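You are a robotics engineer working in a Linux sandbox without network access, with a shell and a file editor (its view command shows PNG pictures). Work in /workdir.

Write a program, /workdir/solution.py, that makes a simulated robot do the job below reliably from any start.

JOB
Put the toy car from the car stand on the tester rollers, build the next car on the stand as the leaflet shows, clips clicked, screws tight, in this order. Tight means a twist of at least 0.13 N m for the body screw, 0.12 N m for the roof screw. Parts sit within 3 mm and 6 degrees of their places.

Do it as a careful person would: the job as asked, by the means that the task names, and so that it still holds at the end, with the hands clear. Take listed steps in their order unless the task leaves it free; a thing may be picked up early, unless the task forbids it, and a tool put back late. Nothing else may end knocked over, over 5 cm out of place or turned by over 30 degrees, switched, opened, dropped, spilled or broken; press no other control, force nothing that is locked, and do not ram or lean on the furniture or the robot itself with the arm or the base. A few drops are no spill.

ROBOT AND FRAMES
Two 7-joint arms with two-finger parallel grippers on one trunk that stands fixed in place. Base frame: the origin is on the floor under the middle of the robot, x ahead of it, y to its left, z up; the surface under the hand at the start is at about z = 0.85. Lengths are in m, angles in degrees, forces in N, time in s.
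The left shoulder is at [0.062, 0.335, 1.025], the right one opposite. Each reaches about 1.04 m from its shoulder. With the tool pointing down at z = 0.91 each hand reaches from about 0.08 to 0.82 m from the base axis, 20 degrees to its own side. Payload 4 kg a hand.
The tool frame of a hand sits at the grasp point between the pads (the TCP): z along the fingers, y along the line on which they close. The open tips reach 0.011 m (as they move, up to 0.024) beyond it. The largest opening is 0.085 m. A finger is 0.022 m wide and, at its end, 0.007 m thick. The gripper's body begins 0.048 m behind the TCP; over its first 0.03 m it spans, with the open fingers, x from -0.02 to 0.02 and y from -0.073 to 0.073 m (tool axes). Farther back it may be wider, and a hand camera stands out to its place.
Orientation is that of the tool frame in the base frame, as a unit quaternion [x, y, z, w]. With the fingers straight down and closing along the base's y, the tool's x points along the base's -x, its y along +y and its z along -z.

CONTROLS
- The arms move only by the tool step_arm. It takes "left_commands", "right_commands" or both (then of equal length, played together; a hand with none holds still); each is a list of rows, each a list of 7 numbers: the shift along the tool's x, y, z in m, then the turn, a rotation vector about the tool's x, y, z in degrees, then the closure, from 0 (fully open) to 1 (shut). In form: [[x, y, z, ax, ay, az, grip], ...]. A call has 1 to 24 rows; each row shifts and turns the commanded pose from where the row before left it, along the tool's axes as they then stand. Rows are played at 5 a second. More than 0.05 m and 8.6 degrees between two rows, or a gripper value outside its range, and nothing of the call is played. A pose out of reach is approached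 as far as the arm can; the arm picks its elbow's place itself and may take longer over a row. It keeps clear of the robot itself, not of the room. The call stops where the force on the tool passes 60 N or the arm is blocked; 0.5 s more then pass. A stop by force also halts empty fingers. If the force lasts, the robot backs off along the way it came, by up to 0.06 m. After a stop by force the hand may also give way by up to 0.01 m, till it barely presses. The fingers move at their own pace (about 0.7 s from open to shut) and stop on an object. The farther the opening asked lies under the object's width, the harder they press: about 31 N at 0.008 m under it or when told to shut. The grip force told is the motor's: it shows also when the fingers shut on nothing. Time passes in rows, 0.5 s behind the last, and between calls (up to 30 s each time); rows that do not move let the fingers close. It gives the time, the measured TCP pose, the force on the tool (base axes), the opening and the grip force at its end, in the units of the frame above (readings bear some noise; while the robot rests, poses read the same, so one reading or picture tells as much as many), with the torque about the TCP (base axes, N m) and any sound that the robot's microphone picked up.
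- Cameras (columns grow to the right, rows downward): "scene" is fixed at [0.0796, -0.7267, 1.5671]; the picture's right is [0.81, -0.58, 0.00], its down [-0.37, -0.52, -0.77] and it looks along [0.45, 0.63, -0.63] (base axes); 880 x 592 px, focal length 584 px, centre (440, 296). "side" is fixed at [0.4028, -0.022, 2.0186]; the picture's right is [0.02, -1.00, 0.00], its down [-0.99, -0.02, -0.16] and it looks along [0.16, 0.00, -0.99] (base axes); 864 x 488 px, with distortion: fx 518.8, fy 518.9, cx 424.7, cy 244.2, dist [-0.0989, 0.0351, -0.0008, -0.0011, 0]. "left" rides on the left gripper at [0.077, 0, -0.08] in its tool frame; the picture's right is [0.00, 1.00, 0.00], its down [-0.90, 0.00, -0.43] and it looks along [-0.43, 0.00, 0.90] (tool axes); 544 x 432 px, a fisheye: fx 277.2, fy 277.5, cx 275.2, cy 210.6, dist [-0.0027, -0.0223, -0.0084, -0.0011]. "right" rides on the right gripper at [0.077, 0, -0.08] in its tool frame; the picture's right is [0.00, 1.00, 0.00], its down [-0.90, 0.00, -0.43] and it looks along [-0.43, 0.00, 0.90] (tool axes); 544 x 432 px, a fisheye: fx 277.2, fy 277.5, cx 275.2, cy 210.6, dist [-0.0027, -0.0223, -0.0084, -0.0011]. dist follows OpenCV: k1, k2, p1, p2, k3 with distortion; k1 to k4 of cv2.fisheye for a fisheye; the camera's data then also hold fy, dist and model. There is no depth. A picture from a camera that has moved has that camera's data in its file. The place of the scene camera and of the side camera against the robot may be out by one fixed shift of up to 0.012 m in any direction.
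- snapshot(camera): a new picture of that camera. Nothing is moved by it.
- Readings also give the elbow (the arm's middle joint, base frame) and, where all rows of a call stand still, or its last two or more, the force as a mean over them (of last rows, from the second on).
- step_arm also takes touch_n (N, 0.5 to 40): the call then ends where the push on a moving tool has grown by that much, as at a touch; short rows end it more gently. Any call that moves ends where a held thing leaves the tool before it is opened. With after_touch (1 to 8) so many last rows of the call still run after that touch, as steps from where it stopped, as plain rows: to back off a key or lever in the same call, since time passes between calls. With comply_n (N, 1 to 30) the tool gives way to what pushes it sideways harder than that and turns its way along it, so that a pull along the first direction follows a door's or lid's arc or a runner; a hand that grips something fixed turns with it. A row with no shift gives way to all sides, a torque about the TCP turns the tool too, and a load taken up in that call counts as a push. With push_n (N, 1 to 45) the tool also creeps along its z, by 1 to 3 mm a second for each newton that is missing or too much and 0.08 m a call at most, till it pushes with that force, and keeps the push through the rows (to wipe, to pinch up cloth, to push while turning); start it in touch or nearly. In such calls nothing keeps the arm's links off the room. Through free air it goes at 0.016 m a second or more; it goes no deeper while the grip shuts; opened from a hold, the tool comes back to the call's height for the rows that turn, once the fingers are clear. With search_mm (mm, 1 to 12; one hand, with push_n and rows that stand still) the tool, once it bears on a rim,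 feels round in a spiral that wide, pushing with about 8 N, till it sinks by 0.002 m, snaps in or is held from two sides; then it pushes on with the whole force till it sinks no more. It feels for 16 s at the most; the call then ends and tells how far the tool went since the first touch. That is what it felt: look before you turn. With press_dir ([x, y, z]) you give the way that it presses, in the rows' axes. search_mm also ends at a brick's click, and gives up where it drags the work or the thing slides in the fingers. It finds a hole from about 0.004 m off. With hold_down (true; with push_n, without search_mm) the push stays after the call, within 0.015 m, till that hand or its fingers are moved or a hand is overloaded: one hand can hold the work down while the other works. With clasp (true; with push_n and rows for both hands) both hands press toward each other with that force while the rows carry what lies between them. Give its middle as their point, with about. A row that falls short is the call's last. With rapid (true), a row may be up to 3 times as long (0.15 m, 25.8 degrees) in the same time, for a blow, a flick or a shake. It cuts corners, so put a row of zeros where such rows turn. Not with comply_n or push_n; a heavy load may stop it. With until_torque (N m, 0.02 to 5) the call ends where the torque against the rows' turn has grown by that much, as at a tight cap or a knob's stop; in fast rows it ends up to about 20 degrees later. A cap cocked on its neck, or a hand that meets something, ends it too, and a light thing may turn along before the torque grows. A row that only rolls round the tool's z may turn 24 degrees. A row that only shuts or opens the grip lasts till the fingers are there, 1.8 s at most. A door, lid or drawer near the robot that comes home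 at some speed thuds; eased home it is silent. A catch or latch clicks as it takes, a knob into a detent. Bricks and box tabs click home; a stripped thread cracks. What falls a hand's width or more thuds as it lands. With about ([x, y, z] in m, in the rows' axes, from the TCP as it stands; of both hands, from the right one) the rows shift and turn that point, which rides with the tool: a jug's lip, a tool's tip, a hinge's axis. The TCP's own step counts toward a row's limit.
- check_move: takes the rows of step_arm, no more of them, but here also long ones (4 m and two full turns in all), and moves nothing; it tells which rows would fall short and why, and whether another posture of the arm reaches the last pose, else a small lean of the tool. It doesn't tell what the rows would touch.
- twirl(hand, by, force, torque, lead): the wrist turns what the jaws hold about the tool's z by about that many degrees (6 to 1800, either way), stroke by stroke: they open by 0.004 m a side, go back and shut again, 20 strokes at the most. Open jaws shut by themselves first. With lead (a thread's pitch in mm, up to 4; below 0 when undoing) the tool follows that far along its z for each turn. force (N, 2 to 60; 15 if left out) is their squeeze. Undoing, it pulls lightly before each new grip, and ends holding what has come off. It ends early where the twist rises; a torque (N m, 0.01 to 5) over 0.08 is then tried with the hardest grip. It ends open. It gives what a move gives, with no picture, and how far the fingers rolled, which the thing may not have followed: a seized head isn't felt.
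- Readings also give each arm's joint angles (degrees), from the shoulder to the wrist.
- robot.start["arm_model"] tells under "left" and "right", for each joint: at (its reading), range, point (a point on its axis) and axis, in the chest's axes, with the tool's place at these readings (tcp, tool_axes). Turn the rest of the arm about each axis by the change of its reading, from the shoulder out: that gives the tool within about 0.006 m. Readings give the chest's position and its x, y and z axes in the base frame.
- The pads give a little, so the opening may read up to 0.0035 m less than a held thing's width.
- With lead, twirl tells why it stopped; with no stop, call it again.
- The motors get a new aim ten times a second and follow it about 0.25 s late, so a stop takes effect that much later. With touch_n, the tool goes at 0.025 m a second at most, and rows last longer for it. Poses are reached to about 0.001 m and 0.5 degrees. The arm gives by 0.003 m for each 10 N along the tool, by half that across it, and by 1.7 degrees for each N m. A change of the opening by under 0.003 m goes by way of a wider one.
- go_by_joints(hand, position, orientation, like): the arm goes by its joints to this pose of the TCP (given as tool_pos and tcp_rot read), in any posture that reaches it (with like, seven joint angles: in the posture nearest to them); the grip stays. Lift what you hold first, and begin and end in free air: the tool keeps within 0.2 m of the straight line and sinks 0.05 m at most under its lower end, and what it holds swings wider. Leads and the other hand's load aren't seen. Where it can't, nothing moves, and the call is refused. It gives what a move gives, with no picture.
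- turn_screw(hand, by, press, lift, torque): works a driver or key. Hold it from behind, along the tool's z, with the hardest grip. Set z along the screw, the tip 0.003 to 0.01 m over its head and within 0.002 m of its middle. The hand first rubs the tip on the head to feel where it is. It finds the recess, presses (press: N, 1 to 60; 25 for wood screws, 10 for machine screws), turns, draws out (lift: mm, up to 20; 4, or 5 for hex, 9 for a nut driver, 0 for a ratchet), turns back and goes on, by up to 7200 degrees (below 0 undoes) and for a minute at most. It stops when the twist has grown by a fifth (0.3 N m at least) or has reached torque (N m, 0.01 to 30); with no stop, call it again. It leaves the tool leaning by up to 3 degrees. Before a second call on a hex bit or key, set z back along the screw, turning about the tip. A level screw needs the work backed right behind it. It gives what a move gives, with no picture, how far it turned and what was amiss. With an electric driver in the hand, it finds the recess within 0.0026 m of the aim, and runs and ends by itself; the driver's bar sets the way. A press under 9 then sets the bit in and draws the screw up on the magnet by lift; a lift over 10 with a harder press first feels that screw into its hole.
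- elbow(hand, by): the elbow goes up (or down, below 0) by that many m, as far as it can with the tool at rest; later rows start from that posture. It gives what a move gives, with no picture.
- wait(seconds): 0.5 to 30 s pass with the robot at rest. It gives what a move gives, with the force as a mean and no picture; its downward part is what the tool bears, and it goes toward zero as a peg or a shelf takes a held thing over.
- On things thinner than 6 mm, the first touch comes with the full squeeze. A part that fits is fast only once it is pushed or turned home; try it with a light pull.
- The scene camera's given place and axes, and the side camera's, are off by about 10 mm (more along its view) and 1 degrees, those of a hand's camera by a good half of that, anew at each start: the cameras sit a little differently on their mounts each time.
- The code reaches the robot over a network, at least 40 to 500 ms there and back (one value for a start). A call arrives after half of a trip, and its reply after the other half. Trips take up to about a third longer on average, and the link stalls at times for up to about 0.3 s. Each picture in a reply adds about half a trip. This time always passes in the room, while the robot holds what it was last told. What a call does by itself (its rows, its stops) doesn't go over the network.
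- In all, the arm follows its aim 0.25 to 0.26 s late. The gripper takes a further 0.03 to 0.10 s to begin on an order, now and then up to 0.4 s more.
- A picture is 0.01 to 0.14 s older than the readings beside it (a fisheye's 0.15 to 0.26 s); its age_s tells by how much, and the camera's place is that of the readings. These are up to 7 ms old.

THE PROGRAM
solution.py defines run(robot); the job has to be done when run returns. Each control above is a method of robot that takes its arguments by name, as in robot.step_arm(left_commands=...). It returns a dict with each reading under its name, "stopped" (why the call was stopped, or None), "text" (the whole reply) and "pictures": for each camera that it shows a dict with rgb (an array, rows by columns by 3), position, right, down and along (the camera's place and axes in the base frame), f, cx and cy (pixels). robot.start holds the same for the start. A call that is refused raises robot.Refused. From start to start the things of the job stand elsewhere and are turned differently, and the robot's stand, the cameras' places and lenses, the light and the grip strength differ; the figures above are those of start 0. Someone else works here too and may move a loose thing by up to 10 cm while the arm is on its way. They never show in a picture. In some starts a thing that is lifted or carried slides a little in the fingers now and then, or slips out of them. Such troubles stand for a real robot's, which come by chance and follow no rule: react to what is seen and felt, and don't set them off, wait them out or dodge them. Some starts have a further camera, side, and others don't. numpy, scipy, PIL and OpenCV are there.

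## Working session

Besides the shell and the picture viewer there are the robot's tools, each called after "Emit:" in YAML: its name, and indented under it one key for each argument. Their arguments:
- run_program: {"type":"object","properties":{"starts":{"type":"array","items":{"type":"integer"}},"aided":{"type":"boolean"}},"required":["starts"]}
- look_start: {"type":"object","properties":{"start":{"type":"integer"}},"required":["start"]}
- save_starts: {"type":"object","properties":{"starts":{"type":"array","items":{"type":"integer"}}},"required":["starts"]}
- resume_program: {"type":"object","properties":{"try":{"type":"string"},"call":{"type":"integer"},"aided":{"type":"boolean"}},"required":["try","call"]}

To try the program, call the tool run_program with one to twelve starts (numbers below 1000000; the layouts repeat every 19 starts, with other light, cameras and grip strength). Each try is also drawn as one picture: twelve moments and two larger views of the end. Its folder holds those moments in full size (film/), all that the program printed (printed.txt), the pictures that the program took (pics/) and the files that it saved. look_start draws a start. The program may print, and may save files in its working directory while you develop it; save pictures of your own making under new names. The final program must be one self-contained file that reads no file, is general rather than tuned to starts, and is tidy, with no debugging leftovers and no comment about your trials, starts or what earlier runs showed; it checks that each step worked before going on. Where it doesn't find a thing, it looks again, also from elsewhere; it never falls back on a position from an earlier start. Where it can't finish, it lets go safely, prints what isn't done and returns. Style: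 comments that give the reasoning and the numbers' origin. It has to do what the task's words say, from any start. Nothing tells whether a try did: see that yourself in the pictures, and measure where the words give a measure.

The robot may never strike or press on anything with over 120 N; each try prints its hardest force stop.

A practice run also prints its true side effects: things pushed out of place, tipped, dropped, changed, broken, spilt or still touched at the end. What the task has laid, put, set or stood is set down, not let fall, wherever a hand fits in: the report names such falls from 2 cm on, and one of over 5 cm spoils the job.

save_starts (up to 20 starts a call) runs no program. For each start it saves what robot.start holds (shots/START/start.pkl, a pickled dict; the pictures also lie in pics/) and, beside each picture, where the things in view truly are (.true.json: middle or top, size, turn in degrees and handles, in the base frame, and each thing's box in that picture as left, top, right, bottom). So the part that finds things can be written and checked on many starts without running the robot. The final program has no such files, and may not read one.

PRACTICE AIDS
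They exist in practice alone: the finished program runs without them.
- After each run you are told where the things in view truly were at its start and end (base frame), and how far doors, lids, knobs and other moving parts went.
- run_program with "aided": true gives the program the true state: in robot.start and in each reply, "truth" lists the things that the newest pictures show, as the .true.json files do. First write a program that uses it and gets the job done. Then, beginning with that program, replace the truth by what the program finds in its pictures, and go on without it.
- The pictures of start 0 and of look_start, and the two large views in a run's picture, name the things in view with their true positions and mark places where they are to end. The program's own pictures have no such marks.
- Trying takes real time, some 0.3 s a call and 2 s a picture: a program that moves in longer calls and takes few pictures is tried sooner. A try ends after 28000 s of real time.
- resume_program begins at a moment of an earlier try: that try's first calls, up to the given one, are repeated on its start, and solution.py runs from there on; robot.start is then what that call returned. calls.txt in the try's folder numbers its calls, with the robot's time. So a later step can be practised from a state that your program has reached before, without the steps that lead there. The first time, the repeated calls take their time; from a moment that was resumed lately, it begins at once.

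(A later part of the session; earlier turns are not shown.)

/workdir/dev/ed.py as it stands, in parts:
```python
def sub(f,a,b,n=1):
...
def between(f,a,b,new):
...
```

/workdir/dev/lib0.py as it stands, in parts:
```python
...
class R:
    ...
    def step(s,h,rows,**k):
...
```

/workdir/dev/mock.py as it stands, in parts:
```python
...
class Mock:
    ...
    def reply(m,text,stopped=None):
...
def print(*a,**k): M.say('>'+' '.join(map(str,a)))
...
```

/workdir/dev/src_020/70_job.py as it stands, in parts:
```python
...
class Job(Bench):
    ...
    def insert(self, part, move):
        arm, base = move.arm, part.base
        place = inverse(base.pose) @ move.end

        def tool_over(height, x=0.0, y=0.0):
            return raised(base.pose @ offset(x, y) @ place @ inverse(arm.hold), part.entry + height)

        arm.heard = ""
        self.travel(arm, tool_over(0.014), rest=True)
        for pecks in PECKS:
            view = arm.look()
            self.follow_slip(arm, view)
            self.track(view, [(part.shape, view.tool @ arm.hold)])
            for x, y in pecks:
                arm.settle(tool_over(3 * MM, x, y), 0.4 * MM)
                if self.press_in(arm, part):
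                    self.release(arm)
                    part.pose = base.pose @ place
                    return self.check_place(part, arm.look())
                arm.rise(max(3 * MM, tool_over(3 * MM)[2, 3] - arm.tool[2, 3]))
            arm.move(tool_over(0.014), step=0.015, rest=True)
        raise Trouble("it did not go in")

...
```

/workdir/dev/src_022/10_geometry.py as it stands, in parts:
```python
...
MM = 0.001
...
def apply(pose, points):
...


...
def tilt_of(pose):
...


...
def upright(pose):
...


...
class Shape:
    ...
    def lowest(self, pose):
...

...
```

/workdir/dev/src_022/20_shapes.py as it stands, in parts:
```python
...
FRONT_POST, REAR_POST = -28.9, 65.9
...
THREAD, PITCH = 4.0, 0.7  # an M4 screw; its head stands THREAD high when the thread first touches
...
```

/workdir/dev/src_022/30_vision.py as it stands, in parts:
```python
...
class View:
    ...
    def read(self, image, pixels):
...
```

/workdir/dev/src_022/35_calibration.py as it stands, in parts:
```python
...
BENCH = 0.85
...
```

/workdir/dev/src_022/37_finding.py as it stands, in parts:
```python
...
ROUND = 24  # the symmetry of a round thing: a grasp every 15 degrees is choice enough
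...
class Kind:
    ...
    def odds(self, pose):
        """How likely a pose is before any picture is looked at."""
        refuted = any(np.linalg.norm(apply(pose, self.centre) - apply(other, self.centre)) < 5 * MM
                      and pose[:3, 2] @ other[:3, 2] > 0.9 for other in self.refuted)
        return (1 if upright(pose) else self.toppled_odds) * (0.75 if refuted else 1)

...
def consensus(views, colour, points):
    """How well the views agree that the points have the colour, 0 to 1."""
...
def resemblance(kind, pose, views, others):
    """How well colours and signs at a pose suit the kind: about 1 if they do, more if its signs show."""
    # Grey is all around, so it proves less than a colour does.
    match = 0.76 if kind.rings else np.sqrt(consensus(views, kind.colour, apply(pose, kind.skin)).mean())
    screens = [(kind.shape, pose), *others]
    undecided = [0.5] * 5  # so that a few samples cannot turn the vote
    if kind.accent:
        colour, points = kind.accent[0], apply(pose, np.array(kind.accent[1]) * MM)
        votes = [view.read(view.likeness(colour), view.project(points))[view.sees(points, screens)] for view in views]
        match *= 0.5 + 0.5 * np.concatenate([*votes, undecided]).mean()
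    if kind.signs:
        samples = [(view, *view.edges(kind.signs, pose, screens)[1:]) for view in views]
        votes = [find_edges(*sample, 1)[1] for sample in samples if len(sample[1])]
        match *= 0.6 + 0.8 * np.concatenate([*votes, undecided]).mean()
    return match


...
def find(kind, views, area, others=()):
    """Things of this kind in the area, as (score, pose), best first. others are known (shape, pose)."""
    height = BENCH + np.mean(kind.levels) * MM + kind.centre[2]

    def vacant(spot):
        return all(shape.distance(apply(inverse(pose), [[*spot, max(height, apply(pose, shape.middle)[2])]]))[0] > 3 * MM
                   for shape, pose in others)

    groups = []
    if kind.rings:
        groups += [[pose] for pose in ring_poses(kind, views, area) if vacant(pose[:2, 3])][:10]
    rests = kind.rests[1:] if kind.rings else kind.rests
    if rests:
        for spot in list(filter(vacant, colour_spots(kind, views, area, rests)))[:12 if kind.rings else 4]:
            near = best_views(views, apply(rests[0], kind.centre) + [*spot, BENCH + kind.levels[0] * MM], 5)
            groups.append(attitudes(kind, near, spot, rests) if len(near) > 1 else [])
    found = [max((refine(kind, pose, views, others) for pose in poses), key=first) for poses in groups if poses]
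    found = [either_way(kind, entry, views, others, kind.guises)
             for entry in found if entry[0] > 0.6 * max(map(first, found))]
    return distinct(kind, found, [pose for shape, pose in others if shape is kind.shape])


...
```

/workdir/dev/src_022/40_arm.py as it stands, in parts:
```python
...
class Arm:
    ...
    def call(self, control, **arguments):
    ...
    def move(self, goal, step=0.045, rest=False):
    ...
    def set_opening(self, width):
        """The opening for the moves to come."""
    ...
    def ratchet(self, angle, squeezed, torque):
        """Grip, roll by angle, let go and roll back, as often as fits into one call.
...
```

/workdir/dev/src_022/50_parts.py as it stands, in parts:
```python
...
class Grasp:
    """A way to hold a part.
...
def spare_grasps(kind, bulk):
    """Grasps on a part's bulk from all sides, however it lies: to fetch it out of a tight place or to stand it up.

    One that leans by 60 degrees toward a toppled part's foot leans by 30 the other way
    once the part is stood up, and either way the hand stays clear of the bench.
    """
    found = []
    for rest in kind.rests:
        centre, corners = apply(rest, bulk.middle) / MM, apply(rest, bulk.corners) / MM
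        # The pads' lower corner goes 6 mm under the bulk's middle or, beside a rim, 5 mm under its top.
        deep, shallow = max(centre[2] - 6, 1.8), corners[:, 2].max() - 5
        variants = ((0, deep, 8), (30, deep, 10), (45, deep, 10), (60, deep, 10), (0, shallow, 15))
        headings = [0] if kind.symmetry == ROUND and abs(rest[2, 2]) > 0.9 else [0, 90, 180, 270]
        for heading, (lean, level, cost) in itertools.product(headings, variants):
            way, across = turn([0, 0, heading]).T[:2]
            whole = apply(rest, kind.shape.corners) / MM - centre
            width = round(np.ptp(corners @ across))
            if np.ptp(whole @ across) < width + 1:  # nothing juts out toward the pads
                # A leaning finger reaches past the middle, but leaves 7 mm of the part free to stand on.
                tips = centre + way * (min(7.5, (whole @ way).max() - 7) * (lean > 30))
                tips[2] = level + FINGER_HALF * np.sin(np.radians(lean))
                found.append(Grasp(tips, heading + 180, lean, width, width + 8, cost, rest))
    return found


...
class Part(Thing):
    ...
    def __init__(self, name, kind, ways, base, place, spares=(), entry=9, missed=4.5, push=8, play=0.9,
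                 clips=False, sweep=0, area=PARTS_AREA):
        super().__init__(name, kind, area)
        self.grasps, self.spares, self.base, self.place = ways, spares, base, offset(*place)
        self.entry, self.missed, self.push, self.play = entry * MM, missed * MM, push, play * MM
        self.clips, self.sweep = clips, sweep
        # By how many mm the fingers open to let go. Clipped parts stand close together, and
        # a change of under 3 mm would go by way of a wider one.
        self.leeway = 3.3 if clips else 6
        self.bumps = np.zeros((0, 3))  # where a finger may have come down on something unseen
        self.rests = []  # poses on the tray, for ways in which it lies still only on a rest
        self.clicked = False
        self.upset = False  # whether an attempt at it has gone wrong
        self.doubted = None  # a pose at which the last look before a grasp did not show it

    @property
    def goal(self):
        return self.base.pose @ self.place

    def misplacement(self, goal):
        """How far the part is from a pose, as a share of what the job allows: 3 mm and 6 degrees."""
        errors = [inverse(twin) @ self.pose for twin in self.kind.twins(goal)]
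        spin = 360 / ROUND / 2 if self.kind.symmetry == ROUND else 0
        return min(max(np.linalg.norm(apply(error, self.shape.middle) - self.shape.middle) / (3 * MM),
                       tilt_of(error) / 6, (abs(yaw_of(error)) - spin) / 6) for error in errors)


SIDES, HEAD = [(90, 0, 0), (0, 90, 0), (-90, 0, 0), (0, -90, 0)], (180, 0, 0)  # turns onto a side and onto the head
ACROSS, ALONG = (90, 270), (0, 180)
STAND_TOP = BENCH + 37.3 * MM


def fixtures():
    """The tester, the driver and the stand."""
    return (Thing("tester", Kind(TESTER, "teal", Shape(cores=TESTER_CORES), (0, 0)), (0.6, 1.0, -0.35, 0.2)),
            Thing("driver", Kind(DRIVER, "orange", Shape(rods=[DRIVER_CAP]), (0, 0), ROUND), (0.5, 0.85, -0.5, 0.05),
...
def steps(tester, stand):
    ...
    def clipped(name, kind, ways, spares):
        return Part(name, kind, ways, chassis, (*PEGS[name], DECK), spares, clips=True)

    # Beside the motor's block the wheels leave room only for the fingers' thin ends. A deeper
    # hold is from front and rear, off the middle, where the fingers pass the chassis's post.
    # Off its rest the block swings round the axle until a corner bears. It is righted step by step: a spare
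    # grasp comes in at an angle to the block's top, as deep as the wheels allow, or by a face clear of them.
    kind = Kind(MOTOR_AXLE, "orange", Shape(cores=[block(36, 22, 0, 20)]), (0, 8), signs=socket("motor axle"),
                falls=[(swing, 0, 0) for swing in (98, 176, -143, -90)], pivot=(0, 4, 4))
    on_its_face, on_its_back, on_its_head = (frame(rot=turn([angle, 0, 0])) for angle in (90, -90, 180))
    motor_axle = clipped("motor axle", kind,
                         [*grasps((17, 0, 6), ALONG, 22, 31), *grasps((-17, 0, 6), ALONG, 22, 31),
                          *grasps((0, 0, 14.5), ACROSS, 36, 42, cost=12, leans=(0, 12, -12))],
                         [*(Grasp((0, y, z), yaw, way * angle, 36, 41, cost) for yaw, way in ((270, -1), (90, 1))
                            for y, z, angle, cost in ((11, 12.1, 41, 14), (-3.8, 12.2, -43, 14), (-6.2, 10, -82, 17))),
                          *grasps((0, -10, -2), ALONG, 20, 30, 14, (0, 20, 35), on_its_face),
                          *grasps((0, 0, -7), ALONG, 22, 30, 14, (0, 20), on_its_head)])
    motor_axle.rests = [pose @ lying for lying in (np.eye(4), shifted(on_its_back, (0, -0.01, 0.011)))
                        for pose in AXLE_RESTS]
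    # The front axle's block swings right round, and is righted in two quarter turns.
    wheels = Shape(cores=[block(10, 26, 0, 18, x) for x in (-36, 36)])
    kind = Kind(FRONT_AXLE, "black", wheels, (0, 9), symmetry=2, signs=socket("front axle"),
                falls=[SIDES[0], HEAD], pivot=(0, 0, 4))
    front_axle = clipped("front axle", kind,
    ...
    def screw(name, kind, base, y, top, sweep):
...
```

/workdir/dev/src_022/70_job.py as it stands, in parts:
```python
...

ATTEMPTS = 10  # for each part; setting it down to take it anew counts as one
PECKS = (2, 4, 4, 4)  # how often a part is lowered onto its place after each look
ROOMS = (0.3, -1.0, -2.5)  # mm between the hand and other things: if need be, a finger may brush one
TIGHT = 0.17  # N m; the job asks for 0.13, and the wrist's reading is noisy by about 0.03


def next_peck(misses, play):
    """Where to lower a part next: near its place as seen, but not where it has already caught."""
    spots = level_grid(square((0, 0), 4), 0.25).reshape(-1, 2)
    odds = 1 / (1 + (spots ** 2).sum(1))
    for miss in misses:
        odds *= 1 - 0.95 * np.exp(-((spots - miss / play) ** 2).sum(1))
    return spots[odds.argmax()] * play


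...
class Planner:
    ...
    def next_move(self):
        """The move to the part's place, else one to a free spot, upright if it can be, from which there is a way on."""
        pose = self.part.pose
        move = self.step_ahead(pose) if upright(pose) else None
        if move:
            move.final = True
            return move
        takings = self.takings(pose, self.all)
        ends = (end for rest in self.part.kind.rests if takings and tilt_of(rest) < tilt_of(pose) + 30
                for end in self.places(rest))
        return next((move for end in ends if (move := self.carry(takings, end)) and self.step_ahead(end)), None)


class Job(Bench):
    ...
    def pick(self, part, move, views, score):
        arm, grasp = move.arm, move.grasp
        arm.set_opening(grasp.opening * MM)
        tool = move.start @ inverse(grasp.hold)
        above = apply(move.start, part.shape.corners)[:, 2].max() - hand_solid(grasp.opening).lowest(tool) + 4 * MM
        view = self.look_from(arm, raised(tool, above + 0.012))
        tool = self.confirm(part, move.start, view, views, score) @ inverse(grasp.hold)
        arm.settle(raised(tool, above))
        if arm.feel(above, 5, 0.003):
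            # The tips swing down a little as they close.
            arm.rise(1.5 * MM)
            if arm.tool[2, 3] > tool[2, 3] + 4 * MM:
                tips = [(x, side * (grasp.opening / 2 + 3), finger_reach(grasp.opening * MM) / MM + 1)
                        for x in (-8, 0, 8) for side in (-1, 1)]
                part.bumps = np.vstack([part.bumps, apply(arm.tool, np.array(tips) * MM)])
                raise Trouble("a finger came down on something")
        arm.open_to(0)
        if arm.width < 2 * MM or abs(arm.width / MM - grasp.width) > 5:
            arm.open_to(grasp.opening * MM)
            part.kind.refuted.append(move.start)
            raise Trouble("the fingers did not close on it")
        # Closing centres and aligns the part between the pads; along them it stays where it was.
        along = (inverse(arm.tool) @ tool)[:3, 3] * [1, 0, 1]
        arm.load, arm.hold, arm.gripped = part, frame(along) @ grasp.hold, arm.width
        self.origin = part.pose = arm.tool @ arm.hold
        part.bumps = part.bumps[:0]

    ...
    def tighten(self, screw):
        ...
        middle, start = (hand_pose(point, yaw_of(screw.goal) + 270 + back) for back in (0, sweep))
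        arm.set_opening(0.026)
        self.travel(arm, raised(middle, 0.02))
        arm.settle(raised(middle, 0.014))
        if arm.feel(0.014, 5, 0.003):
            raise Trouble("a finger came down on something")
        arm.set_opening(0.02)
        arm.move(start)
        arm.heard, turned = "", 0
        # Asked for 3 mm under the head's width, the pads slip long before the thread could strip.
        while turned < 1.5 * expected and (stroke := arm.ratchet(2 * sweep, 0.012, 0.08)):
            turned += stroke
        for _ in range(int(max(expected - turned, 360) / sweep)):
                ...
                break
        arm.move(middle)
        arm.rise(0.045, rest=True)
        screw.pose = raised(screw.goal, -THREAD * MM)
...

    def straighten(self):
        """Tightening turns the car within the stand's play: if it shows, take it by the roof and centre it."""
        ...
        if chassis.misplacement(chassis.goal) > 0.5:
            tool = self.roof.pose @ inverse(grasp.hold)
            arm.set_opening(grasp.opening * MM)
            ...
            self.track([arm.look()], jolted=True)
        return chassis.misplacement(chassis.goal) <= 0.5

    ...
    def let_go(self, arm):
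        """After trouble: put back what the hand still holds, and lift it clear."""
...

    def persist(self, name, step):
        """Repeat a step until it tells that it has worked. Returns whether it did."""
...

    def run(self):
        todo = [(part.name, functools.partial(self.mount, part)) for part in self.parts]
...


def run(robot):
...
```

```bash
cd /workdir && python3 - <<'E'
exec(open('dev/ed.py').read())
# lying round things must be held under their widest line
sub('50_parts.py','''        deep, shallow = max(centre[2] - 6, 1.8), corners[:, 2].max() - 5
''','''        deep, shallow = max(centre[2] - 6, 1.8), corners[:, 2].max() - 5
        if kind.symmetry == ROUND and abs(rest[2, 2]) < 0.9:
            shallow = centre[2] - 2  # pads that end over a lying cylinder's widest line squeeze it out
''')
sub('37_finding.py','''        return (1 if upright(pose) else self.toppled_odds) * (0.75 if refuted else 1)''',
'''        sunk = self.shape.lowest(pose) < BENCH - 6 * MM
        return (1 if upright(pose) else self.toppled_odds) * (0.75 if refuted else 1) * (0.4 if sunk else 1)''')
# motor
sub('50_parts.py','(98, 176, -143, -90)','(98, 176, -90)')
sub('50_parts.py','''for y, z, angle, cost in ((11, 12.1, 41, 14), (-3.8, 12.2, -43, 14), (-6.2, 10, -82, 17))),''',
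'''for y, z, angle, cost in ((11, 12.1, 41, 14), (-3.8, 12.2, -43, 14),
                                                      (-6.2, 10, -82, 17), (-4.5, -1.8, -124, 19))),''')
sub('50_parts.py','way * angle, 36, 41, cost)','way * angle, 36, 40, cost)')
sub('70_job.py','tilt_of(rest) < tilt_of(pose) + 30','tilt_of(rest) < tilt_of(pose) + 40')
# tightening
between('70_job.py','ATTEMPTS = 10','PECKS =','''ATTEMPTS = 14  # for each part; setting it down to take it anew counts as one
PATIENCE = 600  # s, after which no new attempt at a part is begun: ten times what a plain one takes
''')
between('70_job.py','TIGHT = 0.17','\n\ndef next_peck','''# Twists to ask for, in N m. The job needs 0.13 and the wrist's reading is noisy by about 0.03;
# the last one is for pads that slip before they reach that margin.
TWISTS = (0.17, 0.17, 0.17, 0.14)
''')
between('70_job.py','        arm.heard, turned = "", 0','        arm.move(middle)\n',
'''        arm.heard = ""
        for twist in TWISTS:
            # Asked for 3 mm under the head's width, the pads slip long before the thread could strip.
            while screw.turned < 1.5 * expected and (stroke := arm.ratchet(2 * sweep, 0.012, 0.08)):
                screw.turned += stroke
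            arm.move(start)
            stopped = arm.call("twirl", hand=arm.side, by=2 * sweep, force=15, torque=twist, lead=PITCH)["stopped"]
            arm.aim = arm.tool
            arm.set_opening(max(arm.width, 0.02))
            if "rose to the torque" in str(stopped):
                break
            arm.move(start)
''')
sub('50_parts.py','''        self.clicked = False
''','''        self.clicked = False
        self.turned = 0  # by how many degrees a screw has been run down
''')
between('70_job.py','    def straighten(self):','            tool = self.roof.pose','''    def centred(self):
        """Whether both ends of the new car are well within the job's 3 mm of their places on the stand."""
        posts = np.array([(0, FRONT_POST, 0), (0, REAR_POST, 0)]) * MM
        return max(map(flat_distance, apply(self.chassis.pose, posts), apply(self.chassis.goal, posts))) < 2 * MM

    def straighten(self):
        """Tightening turns the car within the stand's play: if it shows, take it by the roof and centre it."""
        arm, chassis = self.left, self.chassis
        grasp = Grasp((0, 0, 1.5), 270, 0, 56, 70)
        if not self.centred():
''')
sub('70_job.py','        return chassis.misplacement(chassis.goal) <= 0.5','        return self.centred()')
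between('70_job.py','    def persist(','    def run(self)','''    @property
    def clock(self):
        return max(arm.reply["clock"] for arm in self.arms)

    def persist(self, name, step):
        """Repeat a step until it tells that it has worked. Returns whether it did."""
        deadline = self.clock + PATIENCE
        for _ in range(ATTEMPTS):
            try:
                if step():
                    return True
            except (Trouble, ValueError, cv2.error) as trouble:  # a picture with nothing in it can trip the arithmetic
                print(f"{name}: {trouble}")
                for arm in self.arms:
                    self.let_go(arm)
            if self.clock > deadline:
                break
        return False

''')
E
sed -n '/def tighten/,/def centred/p' dev/src/70_job.py
(timeout 200 python3 dev/mock.py 27 21:3 > /tmp/a.txt 2>&1 &  timeout 200 python3 dev/cover.py 20 14 2 > /tmp/b.txt 2>&1; timeout 100 python3 dev/cover.py 22 8 10 >> /tmp/b.txt 2>&1; wait); cat /tmp/a.txt /tmp/b.txt | cut -c1-700
```

```text
    def tighten(self, screw):
        """Run a screw down in quick, light strokes, then pull it tight with twirl."""
        arm, sweep, expected = self.left, screw.sweep, THREAD / PITCH * 360
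        # The tips stand 22 mm over the screw's foot once it is home, which leaves them 6 mm of its head.
        point = screw.goal[:3, 3] + UP * ((22 - THREAD) * MM + finger_reach(15 * MM))
        middle, start = (hand_pose(point, yaw_of(screw.goal) + 270 + back) for back in (0, sweep))
        arm.set_opening(0.026)
        self.travel(arm, raised(middle, 0.02))
        arm.settle(raised(middle, 0.014))
        if arm.feel(0.014, 5, 0.003):
            raise Trouble("a finger came down on something")
        arm.set_opening(0.02)
        arm.move(start)
        arm.heard = ""
        for twist in TWISTS:
            # Asked for 3 mm under the head's width, the pads slip long before the thread could strip.
            while screw.turned < 1.5 * expected and (stroke := arm.ratchet(2 * sweep, 0.012, 0.08)):
                screw.turned += stroke
            arm.move(start)
            stopped = arm.call("twirl", hand=arm.side, by=2 * sweep, force=15, torque=twist, lead=PITCH)["stopped"]
            arm.aim = arm.tool
            arm.set_opening(max(arm.width, 0.02))
            if "rose to the torque" in str(stopped):
                break
            arm.move(start)
        arm.move(middle)
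        arm.rise(0.045, rest=True)
        screw.pose = raised(screw.goal, -THREAD * MM)
        self.track([arm.look()], jolted=True)
        if "crack" in arm.heard or "rose to the torque" not in str(stopped):
            raise Trouble("it did not get tight")

    def centred(self):
== 27 clock 1015 calls 310 cpu 38: rear body screw:l g22 c19 relay->[536. 254.] t90 2s | rear body screw:l g7 c14 relay->[536. 251.] t0 1s | >all done
== 21:3 clock 2310 calls 679 cpu 84: [trouble motor axle -> [561.3   96.83] tilt 176] | >motor axle: it slipped out of the fingers | motor axle:r g17 c20 relay->[440.  90.] t90 0s | motor axle:l g15 c22 relay->[440. 100.] t0 0s | [trouble front axle -> [513.43 102.2 ] tilt 180] | >front axle: it slipped out of the fingers | front axle:l g8 c16 relay->[436. 301.] t180 2s | front axle:l g7 c18 relay->[440. 109.] t90 0s | front axle:l g6 c23 relay->[440. 100.] t0 0s | horn:l g6 c17 0s | [trouble right seat -> [307.69  63.35] tilt 90] | >right seat: it slipped out of the fingers | right seat:l g72 c23 relay->[336. 164.] t90 1s | >right seat: the fingers did not close on it | right seat:l g72 c23
    176! tray xy [127. 308.] z [ 0.1  0.  -1. ] x [-0.2  1.   0. ] gap 1 g27:L20 lr -6 | g26:L4 l -7 | g24:L4 l -7 | g25:L20 l -7
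motor axle 0s 98lll 98lll 98lll 176rll 176rll 98lll 176llll 98lll 176llll 98ll 176lll 98lll 98lll 176!
    90Clrl tray xy [158. 265.] z [0.9 0.4 0. ] x [-0.4  0.9  0. ] gap 19 g16:L45 lr -0 | g22:L30 lr -2 | g15:L30 lr -5 | g18:L15 l -8
front body screw 4s 90Clrl 180lrl 90rrl 90rrl 180lrl 180lrl 90ll 90lrl
```

```bash
cd /workdir && for s in 66 67 68 69 70 71 72 73; do echo "-- $s"; grep -E "^(  (STUDY|PLAN|TROUBLE|DROP|PRESS))" runs/022_start$s/log.txt | awk '/DROP/{d[$2 $3]=1} {k=$2 $3} /STUDY/&&!(k in seen){seen[k]=1; match($0,/ [01]\.[0-9][0-9] /); printf "%s%s", substr($2,1,3) substr($3,1,1), substr($0,RSTART,5) " "} /PRESS.*False/{printf "x"} /RELAY/{printf "R"} END{print ""}'; done; awk '/^== front body screw/{f=1} /^== rear/{f=0} f' runs/022_start66/log.txt | grep -E "^(  (STUDY|PLAN|TROUBLE|DROP|PRESS))" | sed -E 's/ +/ /g; s/from \[[^]]*\]//' | cut -c1-150 | head -12
```

```text
-- 66
oldc 0.55 cha0 0.48 mota 0.56 froa 0.48 hor0 0.72 balr 0.53 xxlefs 0.63 rigs 0.60 Rdas0 0.59 bod0 0.59 bod0 0.37 xxxxxxxxxxxxxxbod0 0.62 frob 0.46 RRRreab 0.69 x
-- 67
oldc 0.56 cha0 0.44 mota 0.51 froa 0.49 hor0 0.71 balr 0.57 lefs 0.71 rigs 0.59 das0 0.53 bod0 0.58 frob 0.68 reab 0.68 roo1 1.01 xroos 0.47 
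-- 68
oldc 0.56 cha0 0.44 mota 0.55 froa 0.51 hor0 0.73 balr 0.57 xlefs 0.62 rigs 0.62 Rdas0 0.54 bod0 0.67 frob 0.72 reab 0.73 Rroo0 0.95 roo0 0.89 Rroo1 1.00 roos 0.48 
-- 69
oldc 0.52 cha0 0.47 mota 0.55 RRRRRRRfroa 0.51 RRRhor0 0.65 balr 0.53 xxlefs 0.59 rigs 0.67 RRRRdas0 0.59 bod0 0.56 bod0 0.43 xxfrob 0.69 reab 0.66 R
-- 70
oldc 0.55 cha0 0.46 mota 0.53 froa 0.49 RRRRhor0 0.61 balr 0.60 xlefs 0.63 rigs 0.60 Rdas0 0.53 das0 0.00 das0 0.18 das0 0.19 das0 0.59 Rdas0 0.51 bod0 0.59 bod0 0.63 frob 0.73 RRRRreab 0.71 
-- 71
oldc 0.55 cha0 0.48 cha0 0.42 mota 0.54 froa 0.47 Rhor0 0.63 hor0 0.00 hor0 0.60 balr 0.46 xlefs 0.58 Rrigs 0.52 das0 0.57 Rdas0 0.54 bod0 0.59 bod0 0.63 frob 0.66 reab 0.58 xxroo1 1.00 roos 0.37 
-- 72
oldc 0.56 cha0 0.46 mota 0.56 RRfroa 0.52 hor0 0.80 balr 0.51 lefs 0.59 Rrigs 0.62 das0 0.60 bod0 0.62 bod0 0.57 frob 0.75 reab 0.74 roo1 1.00 roos 0.49 
-- 73
oldc 0.56 cha0 0.47 mota 0.55 Rfroa 0.53 hor0 0.67 Rhor0 0.81 balr 0.49 lefs 0.61 rigs 0.67 Rdas0 0.57 das0 0.55 bod0 0.62 bod0 0.64 frob 0.33 RRRreab 0.67 RRRRRroo0 0.98 roo0 0.95 Rroo1 1.00 roos 0.41 
 STUDY front body screw 0.46 [509.8 -61.9 838.5] y-25.2 t6.0  y-25.5 t6.0 n2 <true-est [ 2.4 -6.6 9.2] y11 t90>
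 PLAN right g12 c17.1 RELAY [506.3 81.3 849.8] y30.0
 TROUBLE a finger came down on something
 STUDY front body screw 0.53 [502.9 -84.1 861.3] y167.4 t91.2  y-166.2 t97.2 n3 <true-est [0.2 0. 0.6] y176 t90>
 PLAN right g13 c30.9 RELAY [506.3 103.8 857.5] y30.0 t90.0
 TROUBLE the fingers did not close on it
 STUDY front body screw 0.41 [515.5 -40.9 859.8] y173.9 t86.5  y-34.5 t177.5 n3 <true-est [ 0.3 0.7 16.5] y169 t90>
 PLAN right g13 c29.7 RELAY [516.3 103.8 857.5] y30.0 t90.0
 TROUBLE the fingers did not close on it
 STUDY front body screw 0.42 [506.4 -84.5 861.5] y-178.0 t91.3  y123.8 t175.6 n3 <true-est [-0. -0.2 0.8] y164 t90>
 TROUBLE no hand can get at it
 STUDY front body screw 0.40 [506.5 -84.5 861.4] y-17.7 t90.7  y160.6 t0.6 n3 <true-est [-0.2 0.2 0.8] y4 t90>
```

```bash
cd /workdir && python3 - <<'E'
exec(open('dev/ed.py').read())
sub('37_finding.py','''    # Grey is all around, so it proves less than a colour does.
    match = 0.76 if kind.rings else np.sqrt(consensus(views, kind.colour, apply(pose, kind.skin)).mean())''',
'''    if kind.rings:
        match = 0.9 if kind.accent[0] == "white" else 0.78  # grey is all around, and so are dark spots
    else:
        match = np.sqrt(consensus(views, kind.colour, apply(pose, kind.skin)).mean())''')
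sub('70_job.py','''            part.kind.refuted.append(move.start)
''','''            # Either the pose or the grasp was wrong: both count for less from now on.
            part.kind.refuted.append(move.start)
            grasp.cost += 10
''')
E
sh dev/mk.sh && python3 -c "import solution" && rm -f log.txt && cp -r dev/src dev/src_023 && grep -c "dev stress" solution.py; timeout 100 python3 dev/mock.py 20 | cut -c1-300
```

```text
0
== 20 clock 941 calls 284 cpu 31: >all done
```

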